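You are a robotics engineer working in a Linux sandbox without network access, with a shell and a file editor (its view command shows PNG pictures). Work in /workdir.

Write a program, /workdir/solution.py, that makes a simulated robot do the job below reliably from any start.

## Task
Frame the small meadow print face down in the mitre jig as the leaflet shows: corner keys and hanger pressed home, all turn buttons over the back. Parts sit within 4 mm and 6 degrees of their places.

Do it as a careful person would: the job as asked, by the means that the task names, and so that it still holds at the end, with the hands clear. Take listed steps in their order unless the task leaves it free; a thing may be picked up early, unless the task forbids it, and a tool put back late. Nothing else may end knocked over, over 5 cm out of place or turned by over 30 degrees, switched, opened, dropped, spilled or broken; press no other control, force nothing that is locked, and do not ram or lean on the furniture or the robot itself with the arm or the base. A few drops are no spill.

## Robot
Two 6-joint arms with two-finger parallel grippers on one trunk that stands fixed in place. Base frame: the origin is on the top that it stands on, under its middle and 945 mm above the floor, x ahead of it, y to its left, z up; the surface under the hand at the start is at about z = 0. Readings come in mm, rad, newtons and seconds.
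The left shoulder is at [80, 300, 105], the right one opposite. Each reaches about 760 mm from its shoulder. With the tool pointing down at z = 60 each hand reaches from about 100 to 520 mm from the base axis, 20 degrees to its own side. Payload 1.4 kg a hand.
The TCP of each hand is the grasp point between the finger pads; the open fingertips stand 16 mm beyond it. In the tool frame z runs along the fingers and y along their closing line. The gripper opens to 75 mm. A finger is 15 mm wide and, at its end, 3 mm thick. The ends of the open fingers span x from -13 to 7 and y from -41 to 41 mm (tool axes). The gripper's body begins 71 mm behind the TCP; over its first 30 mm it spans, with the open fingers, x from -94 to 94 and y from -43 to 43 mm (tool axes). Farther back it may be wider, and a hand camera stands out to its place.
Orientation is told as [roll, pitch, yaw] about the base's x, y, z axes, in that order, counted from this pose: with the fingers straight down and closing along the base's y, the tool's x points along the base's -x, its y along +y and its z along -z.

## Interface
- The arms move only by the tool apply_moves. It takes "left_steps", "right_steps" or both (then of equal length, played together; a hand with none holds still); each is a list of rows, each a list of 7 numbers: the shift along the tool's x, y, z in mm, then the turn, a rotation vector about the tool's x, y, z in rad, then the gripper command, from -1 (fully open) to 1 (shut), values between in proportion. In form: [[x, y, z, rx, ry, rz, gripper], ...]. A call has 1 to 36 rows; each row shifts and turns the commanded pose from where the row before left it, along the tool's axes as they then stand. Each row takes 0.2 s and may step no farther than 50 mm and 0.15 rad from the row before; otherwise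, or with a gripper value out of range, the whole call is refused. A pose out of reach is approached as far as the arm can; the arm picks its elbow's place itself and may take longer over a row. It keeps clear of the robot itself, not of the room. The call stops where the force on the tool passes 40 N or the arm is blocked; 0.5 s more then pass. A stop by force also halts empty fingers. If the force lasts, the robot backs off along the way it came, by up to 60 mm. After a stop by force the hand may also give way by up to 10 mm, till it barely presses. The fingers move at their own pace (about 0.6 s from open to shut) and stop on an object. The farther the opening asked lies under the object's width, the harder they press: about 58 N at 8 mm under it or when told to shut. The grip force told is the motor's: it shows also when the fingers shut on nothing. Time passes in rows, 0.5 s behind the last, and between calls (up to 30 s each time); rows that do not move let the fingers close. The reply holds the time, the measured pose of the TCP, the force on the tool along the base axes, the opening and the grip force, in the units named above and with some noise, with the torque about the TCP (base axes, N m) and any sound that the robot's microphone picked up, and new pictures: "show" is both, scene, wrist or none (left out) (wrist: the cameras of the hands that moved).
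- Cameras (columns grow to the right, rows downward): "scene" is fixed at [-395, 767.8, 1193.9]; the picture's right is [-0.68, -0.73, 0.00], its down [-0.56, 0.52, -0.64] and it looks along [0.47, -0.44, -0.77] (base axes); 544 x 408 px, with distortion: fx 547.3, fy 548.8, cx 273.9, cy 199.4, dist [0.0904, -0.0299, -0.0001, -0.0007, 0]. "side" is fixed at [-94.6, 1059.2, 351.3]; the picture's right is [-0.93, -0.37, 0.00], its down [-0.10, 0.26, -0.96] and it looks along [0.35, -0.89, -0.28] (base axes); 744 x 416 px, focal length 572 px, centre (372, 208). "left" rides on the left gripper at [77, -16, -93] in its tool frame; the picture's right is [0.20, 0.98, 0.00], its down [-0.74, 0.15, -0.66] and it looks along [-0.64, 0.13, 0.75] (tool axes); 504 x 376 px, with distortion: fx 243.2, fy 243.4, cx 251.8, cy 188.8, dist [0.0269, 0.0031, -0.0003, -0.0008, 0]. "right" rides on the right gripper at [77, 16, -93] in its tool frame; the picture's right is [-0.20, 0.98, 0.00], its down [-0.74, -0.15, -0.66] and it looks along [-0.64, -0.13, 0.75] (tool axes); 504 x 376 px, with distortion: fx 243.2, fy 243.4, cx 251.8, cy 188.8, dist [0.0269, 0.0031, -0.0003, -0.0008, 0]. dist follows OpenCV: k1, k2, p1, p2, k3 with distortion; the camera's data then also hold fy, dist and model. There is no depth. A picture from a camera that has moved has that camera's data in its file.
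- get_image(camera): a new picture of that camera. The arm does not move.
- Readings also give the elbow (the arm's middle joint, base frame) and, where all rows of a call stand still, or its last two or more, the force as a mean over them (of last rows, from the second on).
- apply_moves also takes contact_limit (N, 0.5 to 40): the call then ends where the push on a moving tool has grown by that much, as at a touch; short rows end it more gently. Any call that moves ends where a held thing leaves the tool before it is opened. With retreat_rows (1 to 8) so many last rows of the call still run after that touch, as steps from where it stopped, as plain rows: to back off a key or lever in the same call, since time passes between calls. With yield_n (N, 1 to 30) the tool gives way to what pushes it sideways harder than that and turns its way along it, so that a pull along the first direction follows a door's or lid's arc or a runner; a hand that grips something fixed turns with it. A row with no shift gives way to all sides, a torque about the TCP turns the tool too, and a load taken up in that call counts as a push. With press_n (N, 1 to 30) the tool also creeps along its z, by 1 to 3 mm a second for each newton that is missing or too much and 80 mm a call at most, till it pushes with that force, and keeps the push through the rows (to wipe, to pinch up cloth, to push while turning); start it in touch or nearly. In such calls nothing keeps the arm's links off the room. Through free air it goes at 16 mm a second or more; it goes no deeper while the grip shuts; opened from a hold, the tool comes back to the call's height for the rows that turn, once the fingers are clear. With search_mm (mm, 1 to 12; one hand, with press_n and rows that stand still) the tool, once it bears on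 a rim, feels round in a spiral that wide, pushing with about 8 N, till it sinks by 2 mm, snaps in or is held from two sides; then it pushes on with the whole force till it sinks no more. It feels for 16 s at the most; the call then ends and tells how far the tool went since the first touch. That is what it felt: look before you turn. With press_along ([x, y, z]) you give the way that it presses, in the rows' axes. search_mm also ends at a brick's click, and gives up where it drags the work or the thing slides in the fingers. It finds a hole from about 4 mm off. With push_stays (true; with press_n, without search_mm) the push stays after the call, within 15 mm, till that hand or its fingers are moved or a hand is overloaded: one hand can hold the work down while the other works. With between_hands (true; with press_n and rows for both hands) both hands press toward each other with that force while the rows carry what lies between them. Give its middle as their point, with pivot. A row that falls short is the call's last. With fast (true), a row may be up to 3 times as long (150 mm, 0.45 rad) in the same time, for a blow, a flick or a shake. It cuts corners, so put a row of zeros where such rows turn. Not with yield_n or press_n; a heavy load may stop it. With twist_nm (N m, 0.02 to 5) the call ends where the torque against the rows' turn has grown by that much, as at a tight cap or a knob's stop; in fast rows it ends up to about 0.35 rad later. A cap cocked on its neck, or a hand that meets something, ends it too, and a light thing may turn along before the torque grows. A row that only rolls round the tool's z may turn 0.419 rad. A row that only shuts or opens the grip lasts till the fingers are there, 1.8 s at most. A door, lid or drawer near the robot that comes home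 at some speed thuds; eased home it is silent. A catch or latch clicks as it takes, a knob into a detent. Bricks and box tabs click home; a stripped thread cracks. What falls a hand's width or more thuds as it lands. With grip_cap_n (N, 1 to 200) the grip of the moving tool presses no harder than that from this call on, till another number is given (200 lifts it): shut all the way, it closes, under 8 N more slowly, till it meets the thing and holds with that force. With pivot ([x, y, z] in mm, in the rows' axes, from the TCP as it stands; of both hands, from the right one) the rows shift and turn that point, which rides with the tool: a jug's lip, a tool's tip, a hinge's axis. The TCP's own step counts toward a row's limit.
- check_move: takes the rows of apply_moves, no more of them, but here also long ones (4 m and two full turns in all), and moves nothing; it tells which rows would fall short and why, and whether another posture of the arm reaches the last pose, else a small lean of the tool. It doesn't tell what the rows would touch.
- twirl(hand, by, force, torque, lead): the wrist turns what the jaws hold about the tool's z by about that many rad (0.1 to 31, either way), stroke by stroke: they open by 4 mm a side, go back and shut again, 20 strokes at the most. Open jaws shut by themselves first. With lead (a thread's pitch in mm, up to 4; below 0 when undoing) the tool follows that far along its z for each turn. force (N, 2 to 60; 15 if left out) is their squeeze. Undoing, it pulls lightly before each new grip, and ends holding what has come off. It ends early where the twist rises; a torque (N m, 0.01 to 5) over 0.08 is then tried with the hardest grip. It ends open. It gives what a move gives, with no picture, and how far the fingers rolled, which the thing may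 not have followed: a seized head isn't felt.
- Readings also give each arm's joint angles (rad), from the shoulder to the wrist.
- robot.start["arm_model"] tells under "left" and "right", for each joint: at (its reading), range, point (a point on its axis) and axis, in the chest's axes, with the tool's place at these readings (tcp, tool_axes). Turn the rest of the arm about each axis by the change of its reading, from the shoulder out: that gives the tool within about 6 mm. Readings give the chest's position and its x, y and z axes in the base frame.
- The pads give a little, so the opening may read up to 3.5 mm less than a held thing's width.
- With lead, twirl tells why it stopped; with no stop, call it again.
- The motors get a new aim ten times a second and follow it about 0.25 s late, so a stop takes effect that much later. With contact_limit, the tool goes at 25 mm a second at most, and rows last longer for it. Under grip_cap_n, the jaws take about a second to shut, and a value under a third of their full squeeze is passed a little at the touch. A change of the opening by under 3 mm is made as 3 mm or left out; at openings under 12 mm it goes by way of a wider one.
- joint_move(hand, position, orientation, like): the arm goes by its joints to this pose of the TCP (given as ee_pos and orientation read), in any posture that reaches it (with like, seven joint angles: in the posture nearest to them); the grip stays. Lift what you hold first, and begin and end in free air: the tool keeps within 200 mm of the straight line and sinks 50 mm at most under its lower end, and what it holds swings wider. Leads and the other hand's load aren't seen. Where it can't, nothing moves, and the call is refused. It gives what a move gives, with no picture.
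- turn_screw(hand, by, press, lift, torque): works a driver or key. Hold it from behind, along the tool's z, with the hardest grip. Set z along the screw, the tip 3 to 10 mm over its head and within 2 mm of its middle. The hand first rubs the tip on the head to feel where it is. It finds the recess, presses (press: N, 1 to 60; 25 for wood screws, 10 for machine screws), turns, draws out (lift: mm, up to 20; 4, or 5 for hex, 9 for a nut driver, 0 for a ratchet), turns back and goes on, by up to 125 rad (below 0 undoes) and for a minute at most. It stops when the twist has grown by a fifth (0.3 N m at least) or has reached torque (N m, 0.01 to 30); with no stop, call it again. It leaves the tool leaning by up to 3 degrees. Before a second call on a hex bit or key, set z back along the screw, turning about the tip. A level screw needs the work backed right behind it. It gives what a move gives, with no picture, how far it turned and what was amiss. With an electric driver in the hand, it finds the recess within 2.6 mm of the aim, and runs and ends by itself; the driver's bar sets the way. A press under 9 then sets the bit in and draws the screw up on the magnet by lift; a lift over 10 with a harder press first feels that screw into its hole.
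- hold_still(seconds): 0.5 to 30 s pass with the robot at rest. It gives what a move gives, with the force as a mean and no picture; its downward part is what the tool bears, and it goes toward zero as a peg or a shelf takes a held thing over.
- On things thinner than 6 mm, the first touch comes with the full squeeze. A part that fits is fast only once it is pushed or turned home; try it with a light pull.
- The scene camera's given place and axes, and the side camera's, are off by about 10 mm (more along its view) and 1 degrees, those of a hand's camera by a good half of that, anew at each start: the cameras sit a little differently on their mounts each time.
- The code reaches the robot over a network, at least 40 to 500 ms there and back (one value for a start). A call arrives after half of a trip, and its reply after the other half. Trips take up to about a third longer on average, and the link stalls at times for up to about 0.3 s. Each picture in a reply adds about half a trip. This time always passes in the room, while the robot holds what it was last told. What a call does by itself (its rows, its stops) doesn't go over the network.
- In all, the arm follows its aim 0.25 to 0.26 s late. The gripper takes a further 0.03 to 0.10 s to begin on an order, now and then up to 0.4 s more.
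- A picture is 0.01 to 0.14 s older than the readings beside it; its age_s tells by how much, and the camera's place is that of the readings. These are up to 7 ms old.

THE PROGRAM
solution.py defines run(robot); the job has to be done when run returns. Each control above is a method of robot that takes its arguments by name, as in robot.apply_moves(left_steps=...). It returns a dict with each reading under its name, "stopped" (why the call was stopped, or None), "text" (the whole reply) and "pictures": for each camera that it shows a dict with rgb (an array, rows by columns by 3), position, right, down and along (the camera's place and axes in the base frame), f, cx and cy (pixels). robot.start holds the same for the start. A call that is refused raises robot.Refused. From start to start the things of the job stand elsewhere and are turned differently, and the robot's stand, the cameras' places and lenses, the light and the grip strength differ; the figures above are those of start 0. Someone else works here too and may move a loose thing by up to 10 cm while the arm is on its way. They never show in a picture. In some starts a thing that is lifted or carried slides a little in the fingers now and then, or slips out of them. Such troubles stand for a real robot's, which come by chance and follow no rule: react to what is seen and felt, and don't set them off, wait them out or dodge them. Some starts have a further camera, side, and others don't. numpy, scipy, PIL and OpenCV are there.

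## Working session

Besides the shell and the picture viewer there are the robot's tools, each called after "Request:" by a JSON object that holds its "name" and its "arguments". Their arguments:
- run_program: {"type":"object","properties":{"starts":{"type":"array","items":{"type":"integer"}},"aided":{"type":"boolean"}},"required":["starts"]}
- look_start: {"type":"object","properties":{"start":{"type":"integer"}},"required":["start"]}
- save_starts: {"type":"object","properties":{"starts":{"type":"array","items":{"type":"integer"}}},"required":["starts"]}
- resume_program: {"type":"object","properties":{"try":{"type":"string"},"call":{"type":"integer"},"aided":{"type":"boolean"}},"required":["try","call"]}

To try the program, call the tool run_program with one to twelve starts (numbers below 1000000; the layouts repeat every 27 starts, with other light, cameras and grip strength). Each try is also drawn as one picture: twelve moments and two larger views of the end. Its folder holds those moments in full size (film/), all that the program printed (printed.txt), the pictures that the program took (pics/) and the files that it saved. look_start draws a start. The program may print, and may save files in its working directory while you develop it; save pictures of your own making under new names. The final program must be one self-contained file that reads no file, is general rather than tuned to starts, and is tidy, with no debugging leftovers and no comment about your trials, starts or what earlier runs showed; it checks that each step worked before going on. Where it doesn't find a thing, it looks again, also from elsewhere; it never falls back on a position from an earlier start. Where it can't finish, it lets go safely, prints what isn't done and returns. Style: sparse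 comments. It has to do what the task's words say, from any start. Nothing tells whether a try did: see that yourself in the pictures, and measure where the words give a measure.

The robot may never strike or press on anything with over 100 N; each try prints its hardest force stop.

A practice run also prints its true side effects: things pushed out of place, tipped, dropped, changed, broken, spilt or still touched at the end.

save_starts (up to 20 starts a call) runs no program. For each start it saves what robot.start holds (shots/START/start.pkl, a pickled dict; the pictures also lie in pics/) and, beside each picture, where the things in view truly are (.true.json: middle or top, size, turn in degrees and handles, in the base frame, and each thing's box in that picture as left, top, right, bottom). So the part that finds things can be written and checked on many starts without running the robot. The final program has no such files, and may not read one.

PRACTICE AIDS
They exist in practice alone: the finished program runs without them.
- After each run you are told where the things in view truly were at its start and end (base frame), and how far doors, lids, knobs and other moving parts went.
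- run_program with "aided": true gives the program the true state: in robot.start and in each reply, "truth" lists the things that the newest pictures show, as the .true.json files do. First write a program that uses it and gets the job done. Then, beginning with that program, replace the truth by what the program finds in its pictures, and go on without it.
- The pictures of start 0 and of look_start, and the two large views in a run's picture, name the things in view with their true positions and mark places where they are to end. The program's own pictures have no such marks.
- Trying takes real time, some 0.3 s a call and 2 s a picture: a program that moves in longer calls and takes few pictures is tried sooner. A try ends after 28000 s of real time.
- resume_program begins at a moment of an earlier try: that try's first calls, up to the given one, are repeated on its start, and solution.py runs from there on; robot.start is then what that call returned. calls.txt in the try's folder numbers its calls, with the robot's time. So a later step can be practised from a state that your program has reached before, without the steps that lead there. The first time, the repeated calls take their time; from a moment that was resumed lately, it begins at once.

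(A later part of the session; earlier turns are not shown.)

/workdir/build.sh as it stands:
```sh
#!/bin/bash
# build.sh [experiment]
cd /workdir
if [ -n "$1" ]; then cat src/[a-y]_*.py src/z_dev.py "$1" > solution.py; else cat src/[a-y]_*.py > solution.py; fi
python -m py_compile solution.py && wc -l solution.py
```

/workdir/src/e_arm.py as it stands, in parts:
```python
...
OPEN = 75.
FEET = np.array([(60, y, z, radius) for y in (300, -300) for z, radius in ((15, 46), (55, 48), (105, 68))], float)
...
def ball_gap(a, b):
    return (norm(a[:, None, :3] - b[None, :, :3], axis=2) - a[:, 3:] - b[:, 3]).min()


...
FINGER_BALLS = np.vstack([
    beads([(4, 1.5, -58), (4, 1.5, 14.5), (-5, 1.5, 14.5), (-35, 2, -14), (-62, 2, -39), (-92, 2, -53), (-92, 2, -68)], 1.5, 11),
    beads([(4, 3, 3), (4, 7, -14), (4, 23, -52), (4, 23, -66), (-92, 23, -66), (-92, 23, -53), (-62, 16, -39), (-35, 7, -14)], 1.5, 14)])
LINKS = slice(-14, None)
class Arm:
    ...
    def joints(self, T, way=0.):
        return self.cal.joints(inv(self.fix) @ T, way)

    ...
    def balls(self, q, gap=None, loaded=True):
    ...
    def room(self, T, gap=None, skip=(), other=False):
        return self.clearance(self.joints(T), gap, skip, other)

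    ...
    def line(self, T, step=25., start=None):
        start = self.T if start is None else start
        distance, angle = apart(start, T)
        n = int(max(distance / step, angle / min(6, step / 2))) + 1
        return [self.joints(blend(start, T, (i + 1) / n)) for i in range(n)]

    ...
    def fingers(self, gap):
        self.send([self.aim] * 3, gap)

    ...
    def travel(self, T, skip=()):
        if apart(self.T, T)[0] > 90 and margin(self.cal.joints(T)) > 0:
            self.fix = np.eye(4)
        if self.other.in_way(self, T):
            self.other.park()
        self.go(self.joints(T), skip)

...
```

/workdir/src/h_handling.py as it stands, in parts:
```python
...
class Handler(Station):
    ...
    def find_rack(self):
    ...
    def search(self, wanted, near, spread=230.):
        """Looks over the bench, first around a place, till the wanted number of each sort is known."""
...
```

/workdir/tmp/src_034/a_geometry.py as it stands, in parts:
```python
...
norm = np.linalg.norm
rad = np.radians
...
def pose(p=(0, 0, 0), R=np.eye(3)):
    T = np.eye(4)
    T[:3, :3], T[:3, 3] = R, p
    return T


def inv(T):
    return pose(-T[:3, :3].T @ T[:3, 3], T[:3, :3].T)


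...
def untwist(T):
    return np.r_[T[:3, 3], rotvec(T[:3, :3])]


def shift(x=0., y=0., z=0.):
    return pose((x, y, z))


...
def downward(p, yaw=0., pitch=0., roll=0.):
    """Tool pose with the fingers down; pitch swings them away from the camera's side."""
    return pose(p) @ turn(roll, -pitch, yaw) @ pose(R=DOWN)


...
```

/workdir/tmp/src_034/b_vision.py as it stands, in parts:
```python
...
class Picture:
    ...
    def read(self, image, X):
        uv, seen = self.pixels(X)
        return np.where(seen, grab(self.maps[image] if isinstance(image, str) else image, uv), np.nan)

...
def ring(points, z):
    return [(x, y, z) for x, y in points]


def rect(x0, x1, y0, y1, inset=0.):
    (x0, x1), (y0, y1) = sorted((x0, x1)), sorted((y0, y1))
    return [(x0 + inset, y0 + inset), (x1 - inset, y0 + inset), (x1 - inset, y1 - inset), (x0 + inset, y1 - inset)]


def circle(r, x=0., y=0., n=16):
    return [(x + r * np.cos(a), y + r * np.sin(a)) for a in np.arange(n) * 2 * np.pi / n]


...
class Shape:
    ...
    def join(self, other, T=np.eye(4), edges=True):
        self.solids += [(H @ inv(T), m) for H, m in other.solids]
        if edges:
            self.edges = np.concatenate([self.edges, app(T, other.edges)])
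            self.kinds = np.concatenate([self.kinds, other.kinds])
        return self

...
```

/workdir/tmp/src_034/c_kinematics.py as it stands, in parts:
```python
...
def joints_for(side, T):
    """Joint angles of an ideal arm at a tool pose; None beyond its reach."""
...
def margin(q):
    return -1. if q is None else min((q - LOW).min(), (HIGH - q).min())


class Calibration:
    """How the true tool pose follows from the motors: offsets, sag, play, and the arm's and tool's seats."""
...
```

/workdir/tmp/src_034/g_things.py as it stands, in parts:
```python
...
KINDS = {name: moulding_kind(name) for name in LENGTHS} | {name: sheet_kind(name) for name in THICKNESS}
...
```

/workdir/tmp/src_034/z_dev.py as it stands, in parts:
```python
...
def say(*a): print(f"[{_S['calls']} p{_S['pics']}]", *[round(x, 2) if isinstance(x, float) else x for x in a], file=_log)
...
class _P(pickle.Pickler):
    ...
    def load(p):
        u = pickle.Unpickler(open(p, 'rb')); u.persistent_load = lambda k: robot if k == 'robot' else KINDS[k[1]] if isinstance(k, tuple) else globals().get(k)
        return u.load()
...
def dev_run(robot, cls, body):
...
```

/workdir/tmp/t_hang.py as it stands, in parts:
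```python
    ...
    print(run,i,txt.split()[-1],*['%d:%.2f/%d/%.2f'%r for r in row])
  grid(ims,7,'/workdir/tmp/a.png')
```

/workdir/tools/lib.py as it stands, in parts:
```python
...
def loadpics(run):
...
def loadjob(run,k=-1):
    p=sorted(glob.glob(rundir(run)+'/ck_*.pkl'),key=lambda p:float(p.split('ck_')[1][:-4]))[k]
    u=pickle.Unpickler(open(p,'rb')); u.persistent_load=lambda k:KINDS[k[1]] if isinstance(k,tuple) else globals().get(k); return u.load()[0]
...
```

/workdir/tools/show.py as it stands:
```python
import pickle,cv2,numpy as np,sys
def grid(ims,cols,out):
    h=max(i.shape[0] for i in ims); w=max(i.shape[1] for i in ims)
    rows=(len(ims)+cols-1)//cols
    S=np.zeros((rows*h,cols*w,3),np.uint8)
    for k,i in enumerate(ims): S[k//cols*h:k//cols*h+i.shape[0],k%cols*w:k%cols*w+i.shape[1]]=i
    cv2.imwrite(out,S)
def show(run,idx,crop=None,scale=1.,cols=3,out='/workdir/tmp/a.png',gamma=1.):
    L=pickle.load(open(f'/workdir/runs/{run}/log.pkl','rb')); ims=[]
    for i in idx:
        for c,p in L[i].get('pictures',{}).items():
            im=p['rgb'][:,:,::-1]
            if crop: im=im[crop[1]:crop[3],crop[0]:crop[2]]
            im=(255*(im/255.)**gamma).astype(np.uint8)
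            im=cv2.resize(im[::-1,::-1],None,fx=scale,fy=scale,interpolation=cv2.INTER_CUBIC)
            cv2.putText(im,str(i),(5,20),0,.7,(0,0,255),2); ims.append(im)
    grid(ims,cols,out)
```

```bash
cd /workdir && cat > tmp/v.py <<'E'
exec(open('/workdir/tools/lib.py').read())
import re
for run in '038_start65','038_start27':
    job=loadjob(run,1); P=loadpics(run)
    lines=[l for l in open(f'runs/{run}/log.txt')]
    last=None
    for l in lines:
        m=re.match(r'\[\d+ p(\d+)\] plan (\w+) \[(.*?)\] [\d.]+ (left|right) (\d+)',l)
        if m:
            name,xyz,side,i=m.group(2),np.array(m.group(3).split(),float),m.group(4),int(m.group(5)); k=int(m.group(1))+1
            if name!='key' or abs(xyz[1]+183)>8: continue
            arm=getattr(job,side); p=P[k]; arm.load=None; arm.fix=np.eye(4)
            hover=p.T@inv(p.mount); G=KINDS['key'].grasps[i][1]
            out=[]
            for gap in 75,35,19:
                row=[]
                for z in 0,15,30,45,60:
                    T=shift(z=z-60)@hover; q=arm.joints(T); B=arm.balls(q,gap)[:LINKS.start]
                    d=norm(B[:,None,:3]-FEET[None,:,:3],axis=2)-B[:,3:]-FEET[:,3]; a,b=np.unravel_index(d.argmin(),d.shape)
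                    row.append('%d(%d,%d)'%(d.min(),a,b%3))
                out.append(' '.join(row))
            print(run,i,round(p.opening),p.q.round(2),' | '.join(out))
        elif 'would meet' in l or ' grip ' in l: print('    ',l[:12],l[-60:-1])
print(len(FINGER_BALLS))
E
python tmp/v.py | head -64
```

```text
     [89 p23] gri [89 p23] grip 23.2 [-0.29  0.69 -0.77 -0.11 -0.38 -0.41]
     [116 p27] gr [116 p27] grip 23.2 [ 0.77 -0.01 -0.09  0.06  0.32 -0.04]
     [145 p31] gr [145 p31] grip 23.2 [ 0.57  0.04  0.25 -0.02 -0.11  0.35]
     [175 p35] gr [175 p35] grip 23.2 [-0.16  0.04  1.91  0.07  0.21  0.07]
     [191 p37] gr [191 p37] grip 23.2 [0.62 0.25 1.28 0.17 0.21 0.14]
     [229 p45] gr [229 p45] grip 18.9 [-0.15 -0.8   0.09  0.13  0.15  0.18]
     [250 p48] gr [250 p48] grip 18.9 [ 0.3  -0.83  0.91  0.07  0.18  0.23]
     [281 p52] gr [281 p52] grip 18.9 [-0.32  0.12  0.39 -0.5   0.95 -0.  ]
     [324 p56] gr [324 p56] grip 9.2 [ 0.1  -0.33 -0.07  0.04 -0.07 -0.17]
     [348 p60] gr [348 p60] grip 18.9 [ 0.55  0.58  0.25 -0.06  0.09  0.25]
038_start65 10 35 [ 1.69 -0.62  2.39  1.36  0.03 -1.29] -9(37,2) -10(37,2) -10(34,2) -7(34,2) -1(34,2) | 5(117,2) 7(117,2) 9(34,2) 11(34,2) 16(34,2) | 5(117,2) 7(117,2) 11(117,2) 16(117,2) 23(34,2)
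     [372 p63] OD uld meet the robot's body; short by 4.0 mm and 0.017 rad)"}
038_start65 60 35 [ 0.99 -0.55  2.39  1.34  0.03  1.18] -3(95,2) -5(95,2) -5(90,2) -4(90,2) 0(90,2) | 9(116,2) 11(116,2) 14(90,2) 15(90,2) 19(90,2) | 9(116,2) 11(116,2) 14(116,2) 19(116,2) 26(116,2)
     [380 p64] OD uld meet the robot's body; short by 5.0 mm and 0.017 rad)"}
038_start65 14 35 [ 2.05 -0.38  2.37  1.36 -0.24 -0.87] 0(37,2) -2(36,2) -3(34,2) -1(34,2) 2(33,2) | 17(117,2) 16(36,2) 15(34,2) 16(34,2) 20(34,2) | 17(117,2) 18(117,2) 20(117,2) 24(34,2) 27(34,2)
     [389 p65] OD would meet the robot's body; short by 4.0 mm and 0.0 rad)"}
038_start65 11 35 [ 1.21 -0.58  2.37  1.42  0.34 -1.72] -6(40,2) -6(40,2) -4(34,2) -3(34,2) 0(34,2) | 10(117,2) 11(117,2) 14(117,2) 15(34,2) 18(34,2) | 10(117,2) 11(117,2) 14(117,2) 19(117,2) 25(117,2)
     [397 p66] OD uld meet the robot's body; short by 4.0 mm and 0.017 rad)"}
038_start65 64 35 [ 0.64 -0.35  2.37  1.38  0.28  0.79] -5(93,2) -8(92,2) -9(90,2) -7(90,2) -2(89,2) | 11(116,2) 11(92,2) 10(90,2) 11(90,2) 16(90,2) | 11(116,2) 11(116,2) 14(116,2) 19(116,2) 23(90,2)
     [405 p67] OD ould meet the robot's body; short by 14.0 mm and 0.0 rad)"}
038_start65 61 35 [ 1.46 -0.6   2.38  1.41 -0.28  1.66] -9(97,2) -9(97,2) -6(96,2) -1(90,2) 1(89,2) | 6(114,2) 8(114,2) 12(96,2) 16(90,2) 19(90,2) | 6(114,2) 8(114,2) 12(114,2) 18(116,2) 25(116,2)
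     [411 p68] OD would meet the robot's body; short by 4.0 mm and 0.0 rad)"}
038_start65 89 75 [ 1.35 -0.05  2.15  1.41  0.02 -0.04] 6(119,2) 14(119,2) 23(119,2) 33(119,2) 45(119,2) | 6(119,2) 14(119,2) 23(119,2) 33(119,2) 45(119,2) | 6(119,2) 14(119,2) 23(119,2) 33(119,2) 45(119,2)
     [422 p70] gr [422 p70] grip 18.9 [ 0.01  0.16 -0.75 -0.09  0.17  0.11]
     [423 p70] OD uld meet the robot's body; short by 7.0 mm and 0.017 rad)"}
     [424 p70] OD ld meet the robot's body; short by 19.0 mm and 0.017 rad)"}
     [95 p26] ODD would meet the robot's body; short by 5.0 mm and 0.0 rad)"}
     [103 p27] OD would meet the robot's body; short by 9.0 mm and 0.0 rad)"}
     [110 p28] OD uld meet the robot's body; short by 5.0 mm and 0.017 rad)"}
     [119 p29] OD would meet the robot's body; short by 4.0 mm and 0.0 rad)"}
     [126 p30] OD uld meet the robot's body; short by 9.0 mm and 0.017 rad)"}
     [133 p31] OD would meet the robot's body; short by 6.0 mm and 0.0 rad)"}
     [140 p32] OD ould meet the robot's body; short by 12.0 mm and 0.0 rad)"}
     [146 p33] OD would meet the robot's body; short by 8.0 mm and 0.0 rad)"}
     [156 p34] gr [156 p34] grip 23.0 [1.01 0.18 0.58 0.02 0.67 0.09]
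     [174 p36] gr [174 p36] grip 23.1 [ 0.86 -0.29  0.78 -0.11  0.12  0.56]
     [207 p40] gr [207 p40] grip 23.1 [ 0.2   0.51 -1.84 -0.27 -0.66  0.35]
     [247 p44] gr [247 p44] grip 23.2 [ 0.06 -0.48 -0.92 -0.32 -0.22  0.17]
     [264 p47] gr [264 p47] grip 23.2 [ 0.07 -0.33  0.29 -0.08 -0.21  0.01]
     [291 p51] gr [291 p51] grip 23.0 [ 0.48  0.2  -0.65 -0.24 -0.11  0.47]
     [334 p58] gr [334 p58] grip 18.7 [0.33 0.11 1.06 0.23 0.32 0.18]
038_start27 5 75 [ 0.58 -0.4   2.32  1.37  0.03  1.13] 5(93,2) 4(93,2) 4(90,2) 6(90,2) 11(90,2) | 21(116,2) 22(116,2) 24(90,2) 26(90,2) 30(90,2) | 21(116,2) 22(116,2) 25(116,2) 30(116,2) 37(116,2)
     [361 p61] OD would meet the robot's body; short by 7.0 mm and 0.0 rad)"}
038_start27 0 75 [ 1.14 -0.51  2.35  1.4   0.02 -1.47] 5(39,2) 5(39,2) 6(34,2) 8(34,2) 13(34,2) | 20(117,2) 22(117,2) 25(34,2) 27(34,2) 32(34,2) | 20(117,2) 22(117,2) 26(117,2) 31(117,2) 38(117,2)
     [370 p62] OD ould meet the robot's body; short by 13.0 mm and 0.0 rad)"}
038_start27 6 75 [ 0.77 -0.47  2.33  1.35 -0.17  1.32] 9(95,2) 8(95,2) 9(90,2) 10(90,2) 15(90,2) | 24(116,2) 26(116,2) 29(90,2) 30(90,2) 33(90,2) | 24(116,2) 26(116,2) 29(116,2) 34(116,2) 40(116,2)
     [379 p63] OD ld meet the robot's body; short by 13.0 mm and 0.017 rad)"}
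038_start27 1 75 [ 0.94 -0.47  2.33  1.43  0.19 -1.68] 9(40,2) 8(40,2) 11(39,2) 12(34,2) 17(34,2) | 25(117,2) 26(117,2) 29(117,2) 32(34,2) 35(34,2) | 25(117,2) 26(117,2) 29(117,2) 34(117,2) 41(117,2)
     [386 p64] OD would meet the robot's body; short by 5.0 mm and 0.0 rad)"}
038_start27 4 75 [ 1.31 -0.46  2.37  1.38 -0.14 -1.28] 6(37,2) 5(37,2) 5(34,2) 7(34,2) 12(34,2) | 22(117,2) 24(117,2) 25(34,2) 27(34,2) 31(34,2) | 22(117,2) 24(117,2) 27(117,2) 31(117,2) 38(117,2)
     [392 p65] OD would meet the robot's body; short by 5.0 mm and 0.0 rad)"}
038_start27 9 75 [ 0.44 -0.29  2.28  1.37  0.16  0.97] 12(93,2) 11(92,2) 11(90,2) 13(90,2) 17(90,2) | 29(116,2) 30(116,2) 30(90,2) 32(90,2) 36(90,2) | 29(116,2) 30(116,2) 33(116,2) 38(116,2) 43(90,2)
     [398 p66] OD ould meet the robot's body; short by 13.0 mm and 0.0 rad)"}
     [415 p68] gr [415 p68] grip 9.3 [-0.07  0.12  1.04  0.23  0.38 -0.13]
     [443 p73] gr [443 p73] grip 18.9 [2.52 0.26 1.1  0.02 0.82 0.68]
038_start27 5 75 [ 0.59 -0.42  2.32  1.38  0.03  1.14] 2(93,2) 1(92,2) 1(90,2) 4(90,2) 9(90,2) | 18(116,2) 19(116,2) 21(90,2) 23(90,2) 27(90,2) | 18(116,2) 19(116,2) 23(116,2) 28(116,2) 34(116,2)
     [469 p76] OD ould meet the robot's body; short by 13.0 mm and 0.0 rad)"}
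038_start27 0 75 [ 1.16 -0.5   2.36  1.39  0.02 -1.42] 6(37,2) 4(37,2) 5(34,2) 7(34,2) 11(34,2) | 21(117,2) 22(117,2) 25(34,2) 26(34,2) 30(34,2) | 21(117,2) 22(117,2) 25(117,2) 30(117,2) 37(117,2)
     [478 p77] OD would meet the robot's body; short by 6.0 mm and 0.0 rad)"}
038_start27 6 75 [ 0.75 -0.46  2.32  1.35 -0.14  1.28] 9(95,2) 8(95,2) 8(90,2) 10(90,2) 14(90,2) | 24(116,2) 26(116,2) 28(90,2) 30(90,2) 33(90,2) | 24(116,2) 26(116,2) 29(116,2) 34(116,2) 40(116,2)
     [486 p78] OD would meet the robot's body; short by 8.0 mm and 0.0 rad)"}
038_start27 1 75 [ 0.92 -0.49  2.32  1.43  0.19 -1.68] 8(40,2) 8(40,2) 10(34,2) 13(34,2) 18(34,2) | 24(117,2) 26(117,2) 30(117,2) 32(34,2) 36(34,2) | 24(117,2) 26(117,2) 30(117,2) 35(117,2) 42(117,2)
     [493 p79] OD would meet the robot's body; short by 5.0 mm and 0.0 rad)"}
038_start27 4 75 [ 1.33 -0.45  2.37  1.38 -0.14 -1.26] 6(37,2) 5(37,2) 4(34,2) 6(34,2) 11(34,2) | 22(117,2) 23(117,2) 24(34,2) 26(34,2) 30(34,2) | 22(117,2) 23(117,2) 26(117,2) 31(117,2) 37(117,2)Exception ignored on flushing sys.stdout:
BrokenPipeError: [Errno 32] Broken pipe
```

```bash
cd /workdir && cat > dev/x38.py <<'E'
def body(job):
    job.find_rack()
    arm = job.right
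    out = []
    rng = np.random.default_rng(1)
    for gap, count in (35, 330), (75, 170), (8, 80):
        arm.gap = OPEN
        arm.travel(downward((260, -260, 150), 10, 0))
        arm.fingers(gap)
        n = 0
        while n < count:
            az, head, pitch, roll, z = rng.uniform((-60, -115, -20, -15, 16), (100, 115, 50, 15, 110))
            d = np.array([np.cos(rad(az)), np.sin(rad(az)), 0])
            aims = [downward(np.array([60, -300, z]) + d * r, az + head, pitch, roll * (n % 2)) for r in np.arange(260, 40, -3.)]
            qs = [joints_for(-1, T) for T in aims]
            gaps = [ball_gap(arm.balls(q)[:LINKS.start], FEET) if margin(q) > .02 else np.nan for q in qs]
            k = next((i for i, g in enumerate(gaps) if g < 62), None)
            if k is None or k + 22 > len(gaps) or np.isnan(gaps[k:k + 22]).any(): continue
            aims = aims[k:k + 33]
            path = [arm.aim, shift(z=60) @ aims[0]] + aims
            rows = [[*map(float, untwist(inv(a) @ b)), float(1 - 2 * gap / OPEN)] for a, b in zip(path, path[1:])]
            r = job.robot.r.check_move(right_steps=rows)
            out.append((gap, path, r['text']))
            if n < 6: say(gap, r['text'][:500])
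            n += 1
    pickle.dump(out, open('body.pkl', 'wb'))
def run(robot): dev_run(robot, Framer, body)
E
./build.sh dev/x38.py
```

```text
2196 solution.py
```

Request:
{"name": "resume_program", "arguments": {"try": "038_start27", "call": 70, "aided": true}}

```text
start 27: the program ran to its end; ended at 137 s after 3 calls; force stops 0; side effects: none; picture: runs/040_start27/film.png
truly, at the start (base frame, mm): long walnut moulding middle [353.0, 373.0, 11.0], turned -3.0 degrees; short walnut moulding middle [117.0, 434.0, 11.0], turned -170.0 degrees; long walnut moulding middle [257.0, 590.0, 11.0], turned 18.0 degrees; short walnut moulding middle [236.0, 303.0, 11.0], turned -171.0 degrees; acrylic glazing middle [468.0, -185.0, 70.0], turned -4.0 degrees; window mount middle [462.0, -256.0, 70.0], turned -4.0 degrees; small meadow print middle [470.0, -149.0, 70.0], turned -4.0 degrees; foam filler sheet middle [465.0, -222.0, 70.0], turned -4.0 degrees; hardboard back middle [459.0, -296.0, 70.0], turned -4.0 degrees; dovetail key middle [119.0, 3.0, 8.0], turned 127.0 degrees; dovetail key middle [128.0, -182.0, 8.0], turned 106.0 degrees; dovetail key middle [328.0, -236.0, 8.0], turned -19.0 degrees; dovetail key middle [249.0, -56.0, 8.0], turned -85.0 degrees; press-on hanger middle [384.0, -360.0, 5.0], turned -82.0 degrees; second turn button middle [403.0, 373.0, 26.0], turned to 0.0 degrees (shut 0.0, open 110.0); first turn button middle [324.0, 377.0, 26.0], turned to 0.0 degrees (shut 0.0, open 110.0)
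truly, at the end (base frame, mm): long walnut moulding middle [353.0, 373.0, 11.0], turned -3.0 degrees; short walnut moulding middle [117.0, 434.0, 11.0], turned -170.0 degrees; long walnut moulding middle [257.0, 590.0, 11.0], turned 18.0 degrees; short walnut moulding middle [236.0, 303.0, 11.0], turned -171.0 degrees; acrylic glazing middle [468.0, -185.0, 70.0], turned -4.0 degrees; window mount middle [462.0, -256.0, 70.0], turned -4.0 degrees; small meadow print middle [470.0, -149.0, 70.0], turned -4.0 degrees; foam filler sheet middle [465.0, -222.0, 70.0], turned -4.0 degrees; hardboard back middle [459.0, -296.0, 70.0], turned -4.0 degrees; dovetail key middle [119.0, 3.0, 8.0], turned 127.0 degrees; dovetail key middle [128.0, -182.0, 8.0], turned 106.0 degrees; dovetail key middle [328.0, -236.0, 8.0], turned -19.0 degrees; press-on hanger middle [384.0, -360.0, 5.0], turned -82.0 degrees; third turn button middle [107.0, 430.0, 26.0], turned to 0.0 degrees (shut 0.0, open 110.0); sixth turn button middle [226.0, 300.0, 26.0], turned to 0.0 degrees (shut 0.0, open 110.0); fourth turn button middle [229.0, 582.0, 26.0], turned to 0.0 degrees (shut 0.0, open 110.0)
truly, parts that move: second turn button turns from 0 (shut) to 110 (open) degrees: 0 at the start, 0 to 0 on the way, 0 at the end; first turn button turns from 0 (shut) to 110 (open) degrees: 0 at the start, 0 to 0 on the way, 0 at the end; third turn button turns from 0 (shut) to 110 (open) degrees: 0 at the start, 0 to 0 on the way, 0 at the end; sixth turn button turns from 0 (shut) to 110 (open) degrees: 0 at the start, 0 to 0 on the way, 0 at the end; fourth turn button turns from 0 (shut) to 110 (open) degrees: 0 at the start, 0 to 0 on the way, 0 at the end
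<run_path>.Failed: the right arm has no room at its goal
```

```bash
cd /workdir && sed -i 's/arm.travel(downward((260, -260, 150), 10, 0))/arm.travel(downward((240, -260, 100), 10, 15))/; s/shift(z=60) @ aims\[0\]/aims[0]/' dev/x38.py && ./build.sh dev/x38.py && cat > tmp/v.py <<'E'
exec(open('/workdir/tools/lib.py').read())
job=loadjob('038_start27',1); a=job.right; a.fix=np.eye(4)
for T in downward((240, -260, 100), 10, 15),downward((260, -260, 150), 10, 0): print(margin(a.joints(T)),a.room(T))
E
python tmp/v.py
```

```text
2196 solution.py
0.37190040604606045 21.39087342217516
-0.027093212425494118 -inf
```

Request:
{"name": "resume_program", "arguments": {"try": "038_start27", "call": 70, "aided": true}}

```text
start 27: the program ran to its end; ended at 213 s after 589 calls; force stops 0; side effects: none; picture: runs/041_start27/film.png
truly, at the start (base frame, mm): long walnut moulding middle [353.0, 373.0, 11.0], turned -3.0 degrees; short walnut moulding middle [117.0, 434.0, 11.0], turned -170.0 degrees; long walnut moulding middle [257.0, 590.0, 11.0], turned 18.0 degrees; short walnut moulding middle [236.0, 303.0, 11.0], turned -171.0 degrees; acrylic glazing middle [468.0, -185.0, 70.0], turned -4.0 degrees; window mount middle [462.0, -256.0, 70.0], turned -4.0 degrees; small meadow print middle [470.0, -149.0, 70.0], turned -4.0 degrees; foam filler sheet middle [465.0, -222.0, 70.0], turned -4.0 degrees; hardboard back middle [459.0, -296.0, 70.0], turned -4.0 degrees; dovetail key middle [119.0, 3.0, 8.0], turned 127.0 degrees; dovetail key middle [128.0, -182.0, 8.0], turned 106.0 degrees; dovetail key middle [328.0, -236.0, 8.0], turned -19.0 degrees; dovetail key middle [249.0, -56.0, 8.0], turned -85.0 degrees; press-on hanger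 middle [384.0, -360.0, 5.0], turned -82.0 degrees; second turn button middle [403.0, 373.0, 26.0], turned to 0.0 degrees (shut 0.0, open 110.0); first turn button middle [324.0, 377.0, 26.0], turned to 0.0 degrees (shut 0.0, open 110.0)
truly, at the end (base frame, mm): long walnut moulding middle [353.0, 373.0, 11.0], turned -3.0 degrees; short walnut moulding middle [117.0, 434.0, 11.0], turned -170.0 degrees; long walnut moulding middle [257.0, 590.0, 11.0], turned 18.0 degrees; short walnut moulding middle [236.0, 303.0, 11.0], turned -171.0 degrees; acrylic glazing middle [468.0, -185.0, 70.0], turned -4.0 degrees; window mount middle [462.0, -256.0, 70.0], turned -4.0 degrees; small meadow print middle [470.0, -149.0, 70.0], turned -4.0 degrees; foam filler sheet middle [465.0, -222.0, 70.0], turned -4.0 degrees; hardboard back middle [459.0, -296.0, 70.0], turned -4.0 degrees; dovetail key middle [119.0, 3.0, 8.0], turned 127.0 degrees; dovetail key middle [128.0, -182.0, 8.0], turned 106.0 degrees; dovetail key middle [328.0, -236.0, 8.0], turned -19.0 degrees; press-on hanger middle [384.0, -360.0, 5.0], turned -82.0 degrees; third turn button middle [107.0, 430.0, 26.0], turned to 0.0 degrees (shut 0.0, open 110.0); slotted sheet holder middle [465.0, -222.0, 13.0], turned -94.0 degrees; sixth turn button middle [226.0, 300.0, 26.0], turned to 0.0 degrees (shut 0.0, open 110.0)
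truly, parts that move: second turn button turns from 0 (shut) to 110 (open) degrees: 0 at the start, 0 to 0 on the way, 0 at the end; first turn button turns from 0 (shut) to 110 (open) degrees: 0 at the start, 0 to 0 on the way, 0 at the end; third turn button turns from 0 (shut) to 110 (open) degrees: 0 at the start, 0 to 0 on the way, 0 at the end; sixth turn button turns from 0 (shut) to 110 (open) degrees: 0 at the start, 0 to 0 on the way, 0 at the end
```

```bash
cd /workdir && cut -c1-520 runs/041_start27/log.txt | head -12; cat > tmp/t_body.py <<'E'
exec(open('/workdir/tools/lib.py').read())
import re
D=pickle.load(open('/workdir/runs/041_start27/body.pkl','rb'))
job=loadjob('038_start27',1); arm=job.right; arm.fix=np.eye(4); arm.cal=Calibration(-1); arm.cal.offset*=0; arm.cal.base=np.eye(4)
print(Counter(re.sub(r'[\d.]+','#',t)[:150] for _,_,t in D).most_common(8))
E
python tmp/t_body.py
```

```text
[70 p0] restored /workdir/runs/038_start27/ck_132.8.pkl
[73 p1] rack 0.89 324 [ 463.78 -221.28    0.82] -4.29
[75 p1] 35 right hand would fall short: row 26, 27, 28, 29, 30, 31, 32, 33, 34 (row 26: the arm would meet the robot's body; short by 3.0 mm and 0.0 rad; no clear posture reaches the last pose from here; it does with the tool turned by [-0.297, 0.419, -0.087] rad about the base axes)
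[75 p1] 35 right hand would fall short: row 28, 29, 30, 31, 32, 33, 34 (row 28: the arm would meet the robot's body; short by 3.0 mm and 0.0 rad; no clear posture reaches the last pose from here; it does with the tool turned by [-0.332, 0.401, 0.07] rad about the base axes)
[75 p1] 35 right hand would fall short: row 24, 25, 26, 27, 28, 29, 30, 31, 32, 33, 34 (row 24: the arm would meet the robot's body; short by 3.0 mm and 0.0 rad; no clear posture reaches the last pose from here; it does with the tool turned by [-0.471, -0.209, -0.017] rad about the base axes)
[75 p1] 35 right hand would fall short: row 25, 26, 27, 28, 29, 30, 31, 32, 33, 34 (row 25: the arm would meet the robot's body; short by 3.0 mm and 0.0 rad; no clear posture reaches the last pose from here; it does with the tool turned by [-0.157, 0.489, -0.07] rad about the base axes)
[75 p1] 35 right hand would fall short: row 22, 23, 24, 25, 26, 27, 28, 29, 30, 31, 32, 33, 34 (row 22: the arm would meet the robot's body; short by 3.0 mm and 0.0 rad; no clear posture reaches the last pose from here)
[75 p1] 35 every row is in reach
[77 p1] 75 right hand would fall short: row 20, 21, 22, 23, 24, 25, 26, 27, 28, 29, 30, 31, 32, 33, 34 (row 20: the arm would meet the robot's body; short by 3.0 mm and 0.0 rad; no clear posture reaches the last pose from here)
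[77 p1] 75 right hand would fall short: row 30, 31, 32, 33, 34 (row 30: the arm would meet the robot's body; short by 4.0 mm and 0.0 rad; no clear posture reaches the last pose from here; it does with the tool turned by [-0.14, 0.489, -0.14] rad about the base axes)
[77 p1] 75 right hand would fall short: row 18, 19, 20, 21, 22, 23, 24, 25, 26, 27, 28, 29, 30, 31, 32, 33, 34 (row 18: the arm would meet the robot's body; short by 6.0 mm and 0.0 rad; no clear posture reaches the last pose from here)
[77 p1] 75 right hand would fall short: row 5, 6, 7, 8, 9, 10, 11, 12, 13, 14, 15, 16, 17, 18, 19, 20, 21, 22, 23, 24, 25, 26, 27, 28, 29, 30, 31, 32, 33, 34 (row 5: the arm would meet the robot's body; short by 4.0 mm and 0.0 rad; no clear posture reaches the last pose from here)
[('every row is in reach', 106), ("right hand would fall short: row #, #, #, #, #, #, # (row #: the arm would meet the robot's body; short by # mm and # rad; no clear posture reaches th", 46), ("right hand would fall short: row #, #, #, #, #, #, #, #, # (row #: the arm would meet the robot's body; short by # mm and # rad; no clear posture reac", 41), ('right hand would fall short: row #, #, #, #, #, #, #, #, #, #, #, #, #, #, #, #, #, #, #, #, #, #, #, #, #, #, #, #, #, #, #, #, #, # (row #: the arm ', 34), ("right hand would fall short: row #, #, #, #, #, #, #, # (row #: the arm would meet the robot's body; short by # mm and # rad; no clear posture reaches", 32), ("right hand would fall short: row #, #, #, #, #, #, #, #, #, #, # (row #: the arm would meet the robot's body; short by # mm and # rad; no clear postur", 31), ("right hand would fall short: row #, #, #, #, #, #, #, #, #, # (row #: the arm would meet the robot's body; short by # mm and # rad; no clear posture r", 27), ("right hand would fall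 short: row #, #, #, #, # (row #: the arm would meet the robot's body; short by # mm and # rad; no clear posture reaches the last", 27)]
```

```bash
cd /workdir && cat > tmp/t_body.py <<'E'
exec(open('/workdir/tools/lib.py').read())
import re
D=pickle.load(open('/workdir/runs/041_start27/body.pkl','rb'))
job=loadjob('038_start27',1); arm=job.right; arm.fix=np.eye(4); arm.cal=Calibration(-1); arm.cal.offset*=0; arm.cal.base=np.eye(4)
R=[]
for gap,path,t in D:
    m=re.search(r'\(row (\d+): ([^;]*); short by ([\d.]+) mm and ([\d.]+)',t)
    if m and 'body' in m.group(2) and int(m.group(1))>2:
        k=int(m.group(1)); s=float(m.group(3))
        d=path[k-1][:3,3]-path[k][:3,3]; T=pose(d/norm(d)*s)@path[k]; hit=1
    elif m: 
        R.append((gap,path[1],-1,m.group(2),int(m.group(1)))); continue
    else: T=path[-1]; hit=0
    R.append((gap,T,hit))
if __name__=='__main__':
  print(Counter((r[3],r[4]) for r in R if r[2]<0).most_common(8))
  rows=[]
  for gap,T,hit,*_ in R:
    if hit<0: continue
    q=joints_for(-1,T); B=arm.balls(q,gap)
    d=norm(B[:LINKS.start,None,:3]-FEET[None,:,:3],axis=2)-B[:LINKS.start,3:]-FEET[:,3]; a,b=np.unravel_index(d.argmin(),d.shape)
    rows.append((gap,hit,d.min(),a,b%3,T[2,3],*q))
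  rows=np.array(rows)
  for g in 8,35,75:
    for h in 0,1:
        x=rows[(rows[:,0]==g)&(rows[:,1]==h)]; print(g,h,len(x),np.percentile(x[:,2],[0,5,25,50,75,95,100]) if len(x) else '')
  x=rows[rows[:,1]==1]; print(x[np.argsort(-x[:,2])][:25])
  for a in sorted(set(x[:,3])): y=x[x[:,3]==a]; print(int(a),len(y),np.percentile(y[:,2],[0,25,50,75,100]),Counter(y[:,4].astype(int).tolist()))
E
python tmp/t_body.py
```

```text
[(("the arm would meet the robot's body", 1), 38), (('joint 4 at its end (1 is at the shoulder)', 30), 1), (('joint 6 at its end (1 is at the shoulder)', 32), 1)]
8 0 20 [-15.4  -13.89  -7.33  -1.03   5.37  13.35  15.05]
8 1 51 [-19.07 -15.81  -5.7   -2.34   2.11  19.81  34.51]
35 0 64 [-17.42 -12.37  -7.77  -0.91   3.24  13.95  19.02]
35 1 249 [-21.52 -13.69  -5.18  -1.52   2.22  20.89  51.17]
75 0 22 [-18.63 -17.52  -9.86  -3.15   1.26  11.82  14.56]
75 1 134 [-15.75  -7.67  -2.55   0.78   4.3   28.83  40.82]
[[ 35.     1.    51.17 119.     2.    48.54   1.74  -0.12   2.26   1.05  -0.04  -0.69]
 [ 75.     1.    40.82  34.     2.    32.23   1.54  -0.13   2.39   1.12  -0.1   -1.31]
 [ 75.     1.    39.86  95.     2.    21.27   1.37  -0.34   2.51   0.97  -0.41   1.56]
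 [ 75.     1.    39.2   89.     2.    57.77   1.28  -0.15   2.27   1.23  -0.08   0.85]
 [ 75.     1.    36.93  37.     2.    17.49   1.54  -0.28   2.55   0.88  -0.2   -1.11]
 [ 35.     1.    36.01  41.     2.    56.49   1.38  -0.4    2.4    1.28   0.18  -1.67]
 [ 75.     1.    36.01  34.     2.    18.94   1.22  -0.01   2.37   1.09  -0.05  -0.79]
 [  8.     1.    34.51 116.     2.    42.39   1.09  -0.23   2.41   1.17  -0.     0.88]
 [ 35.     1.    31.31 112.     2.    21.86   1.55  -0.37   2.52   1.11  -0.28   1.9 ]
 [ 35.     1.    30.99 119.     2.    43.05   1.51   0.02   2.26   1.21  -0.06   0.31]
 [ 75.     1.    30.07  37.     2.    24.95   0.96  -0.3    2.48   1.07   0.48  -1.62]
 [ 75.     1.    29.73 119.     2.    44.66   1.63   0.03   2.24   1.19  -0.12  -0.33]
 [ 35.     1.    28.92 116.     2.    44.77   1.33  -0.76   2.71   0.77  -0.68   0.95]
 [ 75.     1.    28.35  36.     2.    44.76   1.07  -0.29   2.42   1.18   0.61  -1.66]
 [ 75.     1.    27.97  95.     2.    18.09  -1.19  -0.38   2.56   0.96  -0.05   1.4 ]
 [ 75.     1.    27.83  90.     2.    71.93   1.23  -0.38   2.34   1.18  -0.01   0.94]
 [ 35.     1.    27.19 113.     2.    26.12   1.31  -0.47   2.59   1.01  -0.07  -1.64]
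 [ 75.     1.    27.02  93.     2.    20.49   1.24  -0.38   2.54   0.91  -0.08   0.85]
 [ 35.     1.    26.75  90.     2.    40.02  -1.41  -0.2    2.47   1.19   0.2    1.11]
 [ 35.     1.    25.67 116.     2.    40.96   0.91  -0.44   2.53   1.05   0.13   0.98]
 [ 75.     1.    25.46 119.     2.    69.57   1.42  -0.43   2.37   1.2   -0.12   0.59]
 [ 35.     1.    24.51  34.     2.    67.83   1.77  -0.45   2.42   1.22  -0.1   -1.08]
 [  8.     1.    23.82 116.     2.    71.83   0.83  -0.38   2.41   1.27   0.2    0.87]
 [ 35.     1.    23.26  97.     2.    71.18   0.94  -0.54   2.47   1.24   0.19   1.31]
 [ 75.     1.    23.18 119.     2.    35.31   1.36  -0.03   2.33   1.12  -0.15  -0.48]]
7 5 [ 1.93  3.   11.13 13.85 16.87] Counter({2: 5})
29 1 [-0.35 -0.35 -0.35 -0.35 -0.35] Counter({2: 1})
30 3 [ 4.39 10.44 16.5  17.23 17.95] Counter({2: 3})
32 9 [-3.08 -2.17 -1.87 -1.14  0.78] Counter({2: 9})
33 9 [-5.38 -3.73 -3.48 -1.88 -1.05] Counter({2: 9})
34 26 [-7.61 -5.43 -2.02 -0.65 40.82] Counter({2: 26})
36 6 [-0.06  0.33  2.07  3.41 28.35] Counter({2: 6})
37 9 [-0.56  1.93  4.15 19.84 36.93] Counter({2: 9})
39 4 [-2.7  -0.03  1.21  2.13  3.86] Counter({2: 4})
40 5 [0.54 1.19 2.38 3.51 3.57] Counter({2: 5})
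41 3 [ 2.38  2.87  3.36 19.68 36.01] Counter({2: 3})
51 2 [ 2.32  4.43  6.53  8.64 10.75] Counter({2: 2})
53 1 [3.84 3.84 3.84 3.84 3.84] Counter({2: 1})
54 1 [2.64 2.64 2.64 2.64 2.64] Counter({2: 1})
55 1 [-0.01 -0.01 -0.01 -0.01 -0.01] Counter({2: 1})
62 3 [-6.16 -1.87  2.42  2.51  2.6 ] Counter({2: 3})
63 4 [2.96 3.19 3.67 5.51 9.78] Counter({2: 4})
84 1 [4.07 4.07 4.07 4.07 4.07] Counter({2: 1})
85 4 [1.6  2.49 3.13 3.47 3.49] Counter({2: 4})
86 2 [-0.41  0.49  1.4   2.31  3.22] Counter({2: 2})
88 11 [-4.75 -3.1   0.18  0.68  2.69] Counter({2: 11})
89 19 [-6.75 -3.14 -2.09 -0.02 39.2 ] Counter({2: 19})
90 43 [-9.15 -3.14 -1.28  0.9  27.83] Counter({2: 43})
92 6 [-7.8  -2.54  0.05  1.93  8.38] Counter({2: 6})
93 20 [-4.17  1.08  1.65 10.72 27.02] Counter({2: 20})
95 3 [ 3.37 15.67 27.97 33.91 39.86] Counter({2: 3})
96 7 [-0.69  0.62  2.69  6.09 10.03] Counter({2: 7})
97 7 [ 2.63  5.6   8.8  15.4  23.26] Counter({2: 7})
98 2 [ 4.58  9.04 13.5  17.96 22.42] Counter({2: 2})
99 1 [-1.03 -1.03 -1.03 -1.03 -1.03] Counter({2: 1})
107 1 [1.39 1.39 1.39 1.39 1.39] Counter({2: 1})
109 1 [-1.1 -1.1 -1.1 -1.1 -1.1] Counter({2: 1})
110 2 [2.89 3.77 4.66 5.54 6.42] Counter({2: 2})
112 2 [-3.9   4.9  13.7  22.51 31.31] Counter({2: 2})
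113 1 [27.19 27.19 27.19 27.19 27.19] Counter({2: 1})
114 7 [-5.21 -2.42 -0.03  1.21 17.97] Counter({2: 7})
115 4 [-3.1  -1.04  1.7   4.19  5.52] Counter({2: 4})
116 43 [-16.17  -5.09  -0.95   5.87  34.51] Counter({2: 43})
117 25 [-8.16 -5.22 -1.68  0.78 10.5 ] Counter({2: 25})
119 130 [-21.52  -9.95  -4.56  -0.44  51.17] Counter({2: 129, 1: 1})
```

```bash
cd /workdir && cat > tmp/t_body2.py <<'E'
exec(open('/workdir/tmp/t_body.py').read().split("if __name__")[0])
ims=[]; res=.8; N=400
levels=[5,20,35,50,65,80,100,120,140,160]
L=[np.zeros((N,N,3),np.uint8) for _ in levels]
def px(p): return int(N/2+(p[0]-60)/res), int(N/2-(p[1]+300)/res)
out=[]
for gap,T,hit,*_ in R:
    if hit<0: continue
    q=joints_for(-1,T); B=arm.balls(q,gap)[:LINKS.start]
    g=ball_gap(B,FEET)
    for im,z in zip(L,levels):
        for b in B:
            r2=(b[3]+3)**2-(b[2]-z)**2
            if r2>0: cv2.circle(im,px(b),int(r2**.5/res),(150,150,150),-1)
    if hit and g>15: out.append(B)
for im,z in zip(L,levels):
    for B in out:
        B=B[np.argsort(norm(B[:,:2]-[60,-300],axis=1)-B[:,3]-.6*(100-np.minimum(B[:,2],100)))[:2]]
        for b in B:
            if abs(b[2]-z)<10: cv2.circle(im,px(b),max(2,int(b[3]/res)),(0,0,255),1)
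    for f in FEET[3:]:
        r2=f[3]**2-(f[2]-z)**2
        if r2>0: cv2.circle(im,px(f),int(r2**.5/res),(0,255,0),1)
    for k in range(-150,151,50): cv2.line(im,px((60+k,-303)),px((60+k,-297)),(255,255,0)); cv2.line(im,px((57,-300+k)),px((63,-300+k)),(255,255,0))
    cv2.putText(im,str(z),(4,18),0,.6,(0,255,255),2)
grid(L,5,'/workdir/tmp/a.png')
E
rm -f tmp/a.png; python tmp/t_body2.py
```

```text
(no output)
```

View /workdir/tmp/a.png

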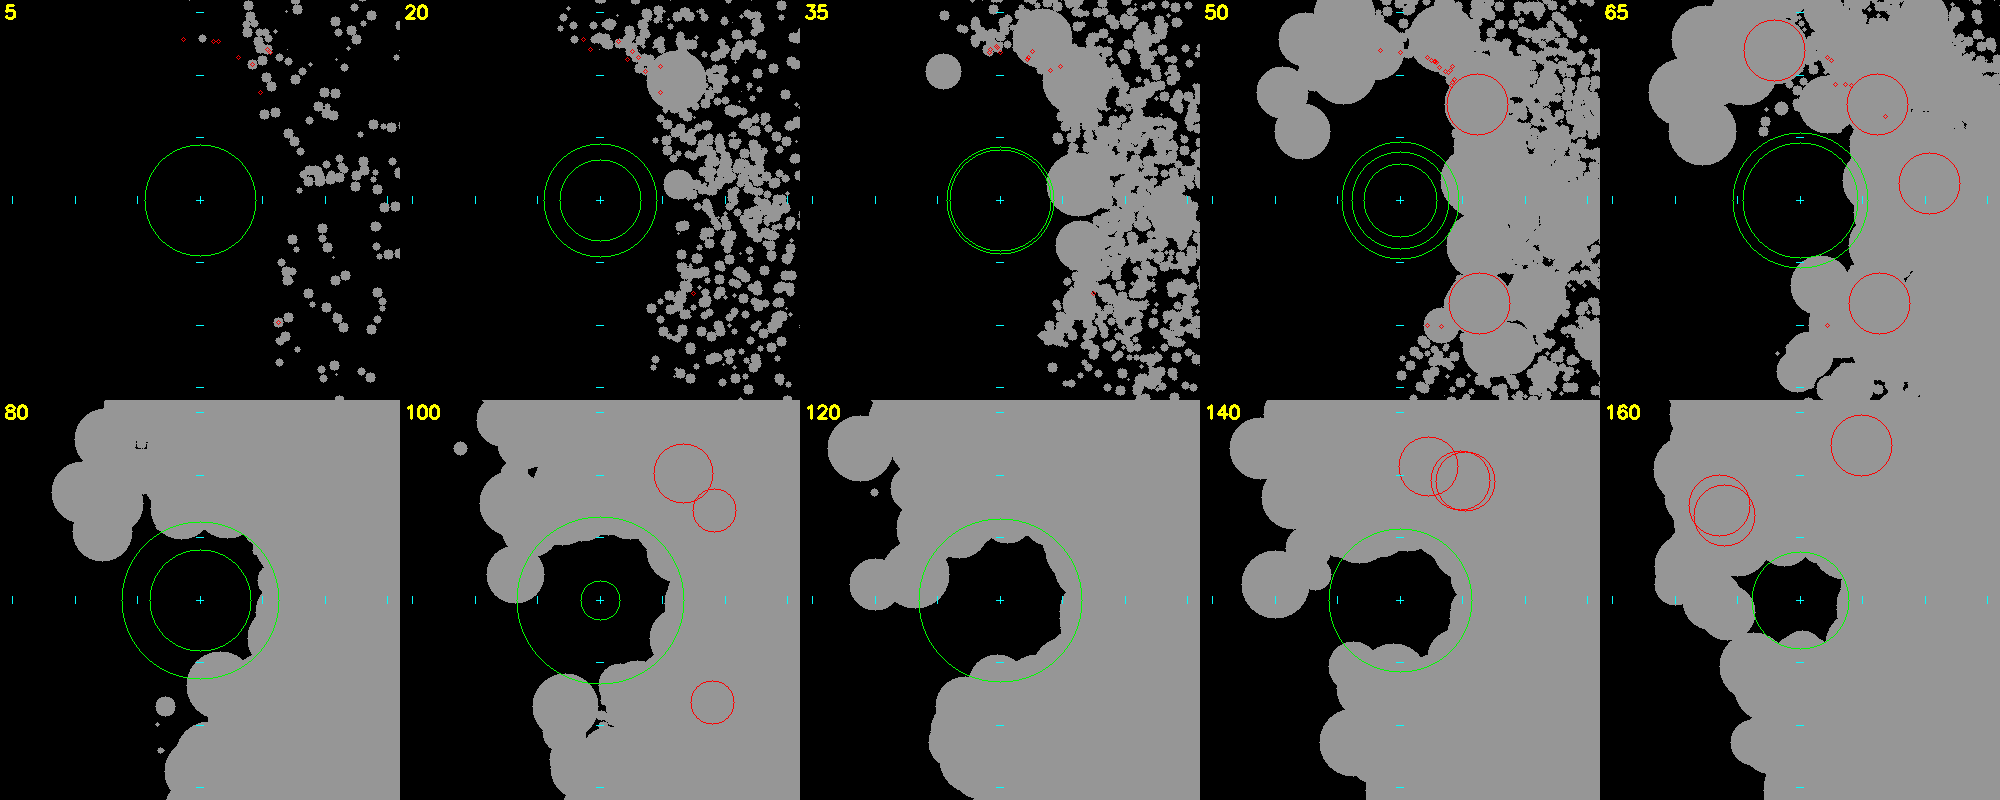

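```bash
cd /workdir && cat > tmp/t_body3.py <<'E'
exec(open('/workdir/tmp/t_body.py').read().split("if __name__")[0])
from scipy.optimize import least_squares
S=[]
for gap,T,hit,*_ in R:
    if hit<0: continue
    q=joints_for(-1,T); S.append((arm.balls(q,gap)[:LINKS.start]-[60,-300,0,0],hit,q,gap,T))
BB=np.array([s[0] for s in S]); hit=np.array([s[1] for s in S])
dirs=np.array([(np.cos(a)*np.cos(e),np.sin(a)*np.cos(e),np.sin(e)) for a in rad(np.arange(0,360,7.5)) for e in rad(np.arange(0,91,7.5))])
def gaps(P,which=False):
    a,b,h,c,t,m,s,zs,hs=P
    V=np.array(ring(rect(-a,a,-b,b),h)+ring(rect(-c,c,-c,c),t)); sup=(dirs@V.T).max(1)
    g1=((BB[:,:,:3]@dirs.T-sup).max(2)-BB[:,:,3]-m)
    C=BB[:,:,:3]-[0,0,zs]; C[...,2]=np.maximum(abs(C[...,2])-hs,0); g2=norm(C,axis=2)-BB[:,:,3]-s
    g=np.minimum(g1,g2)
    return (g.min(1),g.argmin(1),g1.min(1)<g2.min(1)) if which else g.min(1)
def res(P): g=gaps(P); return np.where(hit,g,np.minimum(g,0))
r=least_squares(res,[36,100,20,36,65,20,60,105,10],loss='soft_l1',f_scale=3,diff_step=1e-2,max_nfev=25); print(r.x)
g,k,low=gaps(r.x,True)
for l in True,False:
    x=g[(hit==1)&(low==l)]; print(l,len(x),np.percentile(x,[0,5,25,50,75,95,100]))
    for a in sorted(set(k)):
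        y=g[(hit==1)&(low==l)&(k==a)]
        if len(y)>4: print('  ',a,len(y),np.percentile(y,[0,25,50,75,100]))
print(np.percentile(g[hit==0],[0,5,25]))
E
python tmp/t_body3.py
```

```text
[ 34.73 126.41  61.35  58.65  78.87 -10.85  69.98 104.59 -14.86]
True 113 [-13.36  -9.32  -2.23   0.27   2.14  10.43  44.85]
   7 14 [-7.94  0.71  4.17 10.52 17.63]
   9 5 [-6.17 -2.43 -2.28  0.98  2.74]
   63 15 [-4.69 -1.79 -0.08  1.69 10.91]
   65 5 [-2.11  0.27  1.4   1.86  4.04]
   84 5 [-3.72  1.02  1.34  1.84  2.96]
   88 5 [-0.52  0.02  0.62  2.79  3.35]
   89 6 [-1.1  -0.3   1.14  1.45  2.79]
   119 13 [-13.36 -11.29  -8.91  -6.09   0.4 ]
False 321 [-19.61 -11.81  -2.27   0.68   2.7    5.96  29.37]
   29 5 [0.15 0.25 0.54 1.8  1.84]
   32 9 [-3.15 -0.89  0.36  3.08  3.43]
   33 14 [-3.49 -0.89  1.51  2.75  5.96]
   34 15 [-3.6   0.37  1.53  2.41  5.6 ]
   36 7 [-0.65  0.46  1.89  2.26  3.22]
   37 6 [-3.11  0.1   1.07  2.96  5.56]
   84 6 [-2.97  2.21  3.73  4.05  5.11]
   85 9 [-2.27 -1.14  1.95  2.84  3.59]
   88 18 [-1.76  0.62  1.64  2.21  3.97]
   89 20 [-0.29  1.36  2.32  3.07  4.56]
   90 18 [-3.07 -0.89  1.34  2.16  3.46]
   92 8 [-0.01  0.77  1.58  2.86  4.08]
   93 13 [-2.68  0.33  1.44  2.75  6.26]
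   114 5 [-4.04 -3.94 -0.24  1.69  1.75]
   116 21 [-14.94  -4.51  -1.77   0.24   1.85]
   117 12 [-5.95 -5.15 -4.23 -0.27  1.54]
   119 98 [-19.61  -7.06  -2.37   0.59  15.57]
[-14.    -9.64  -3.48]
```

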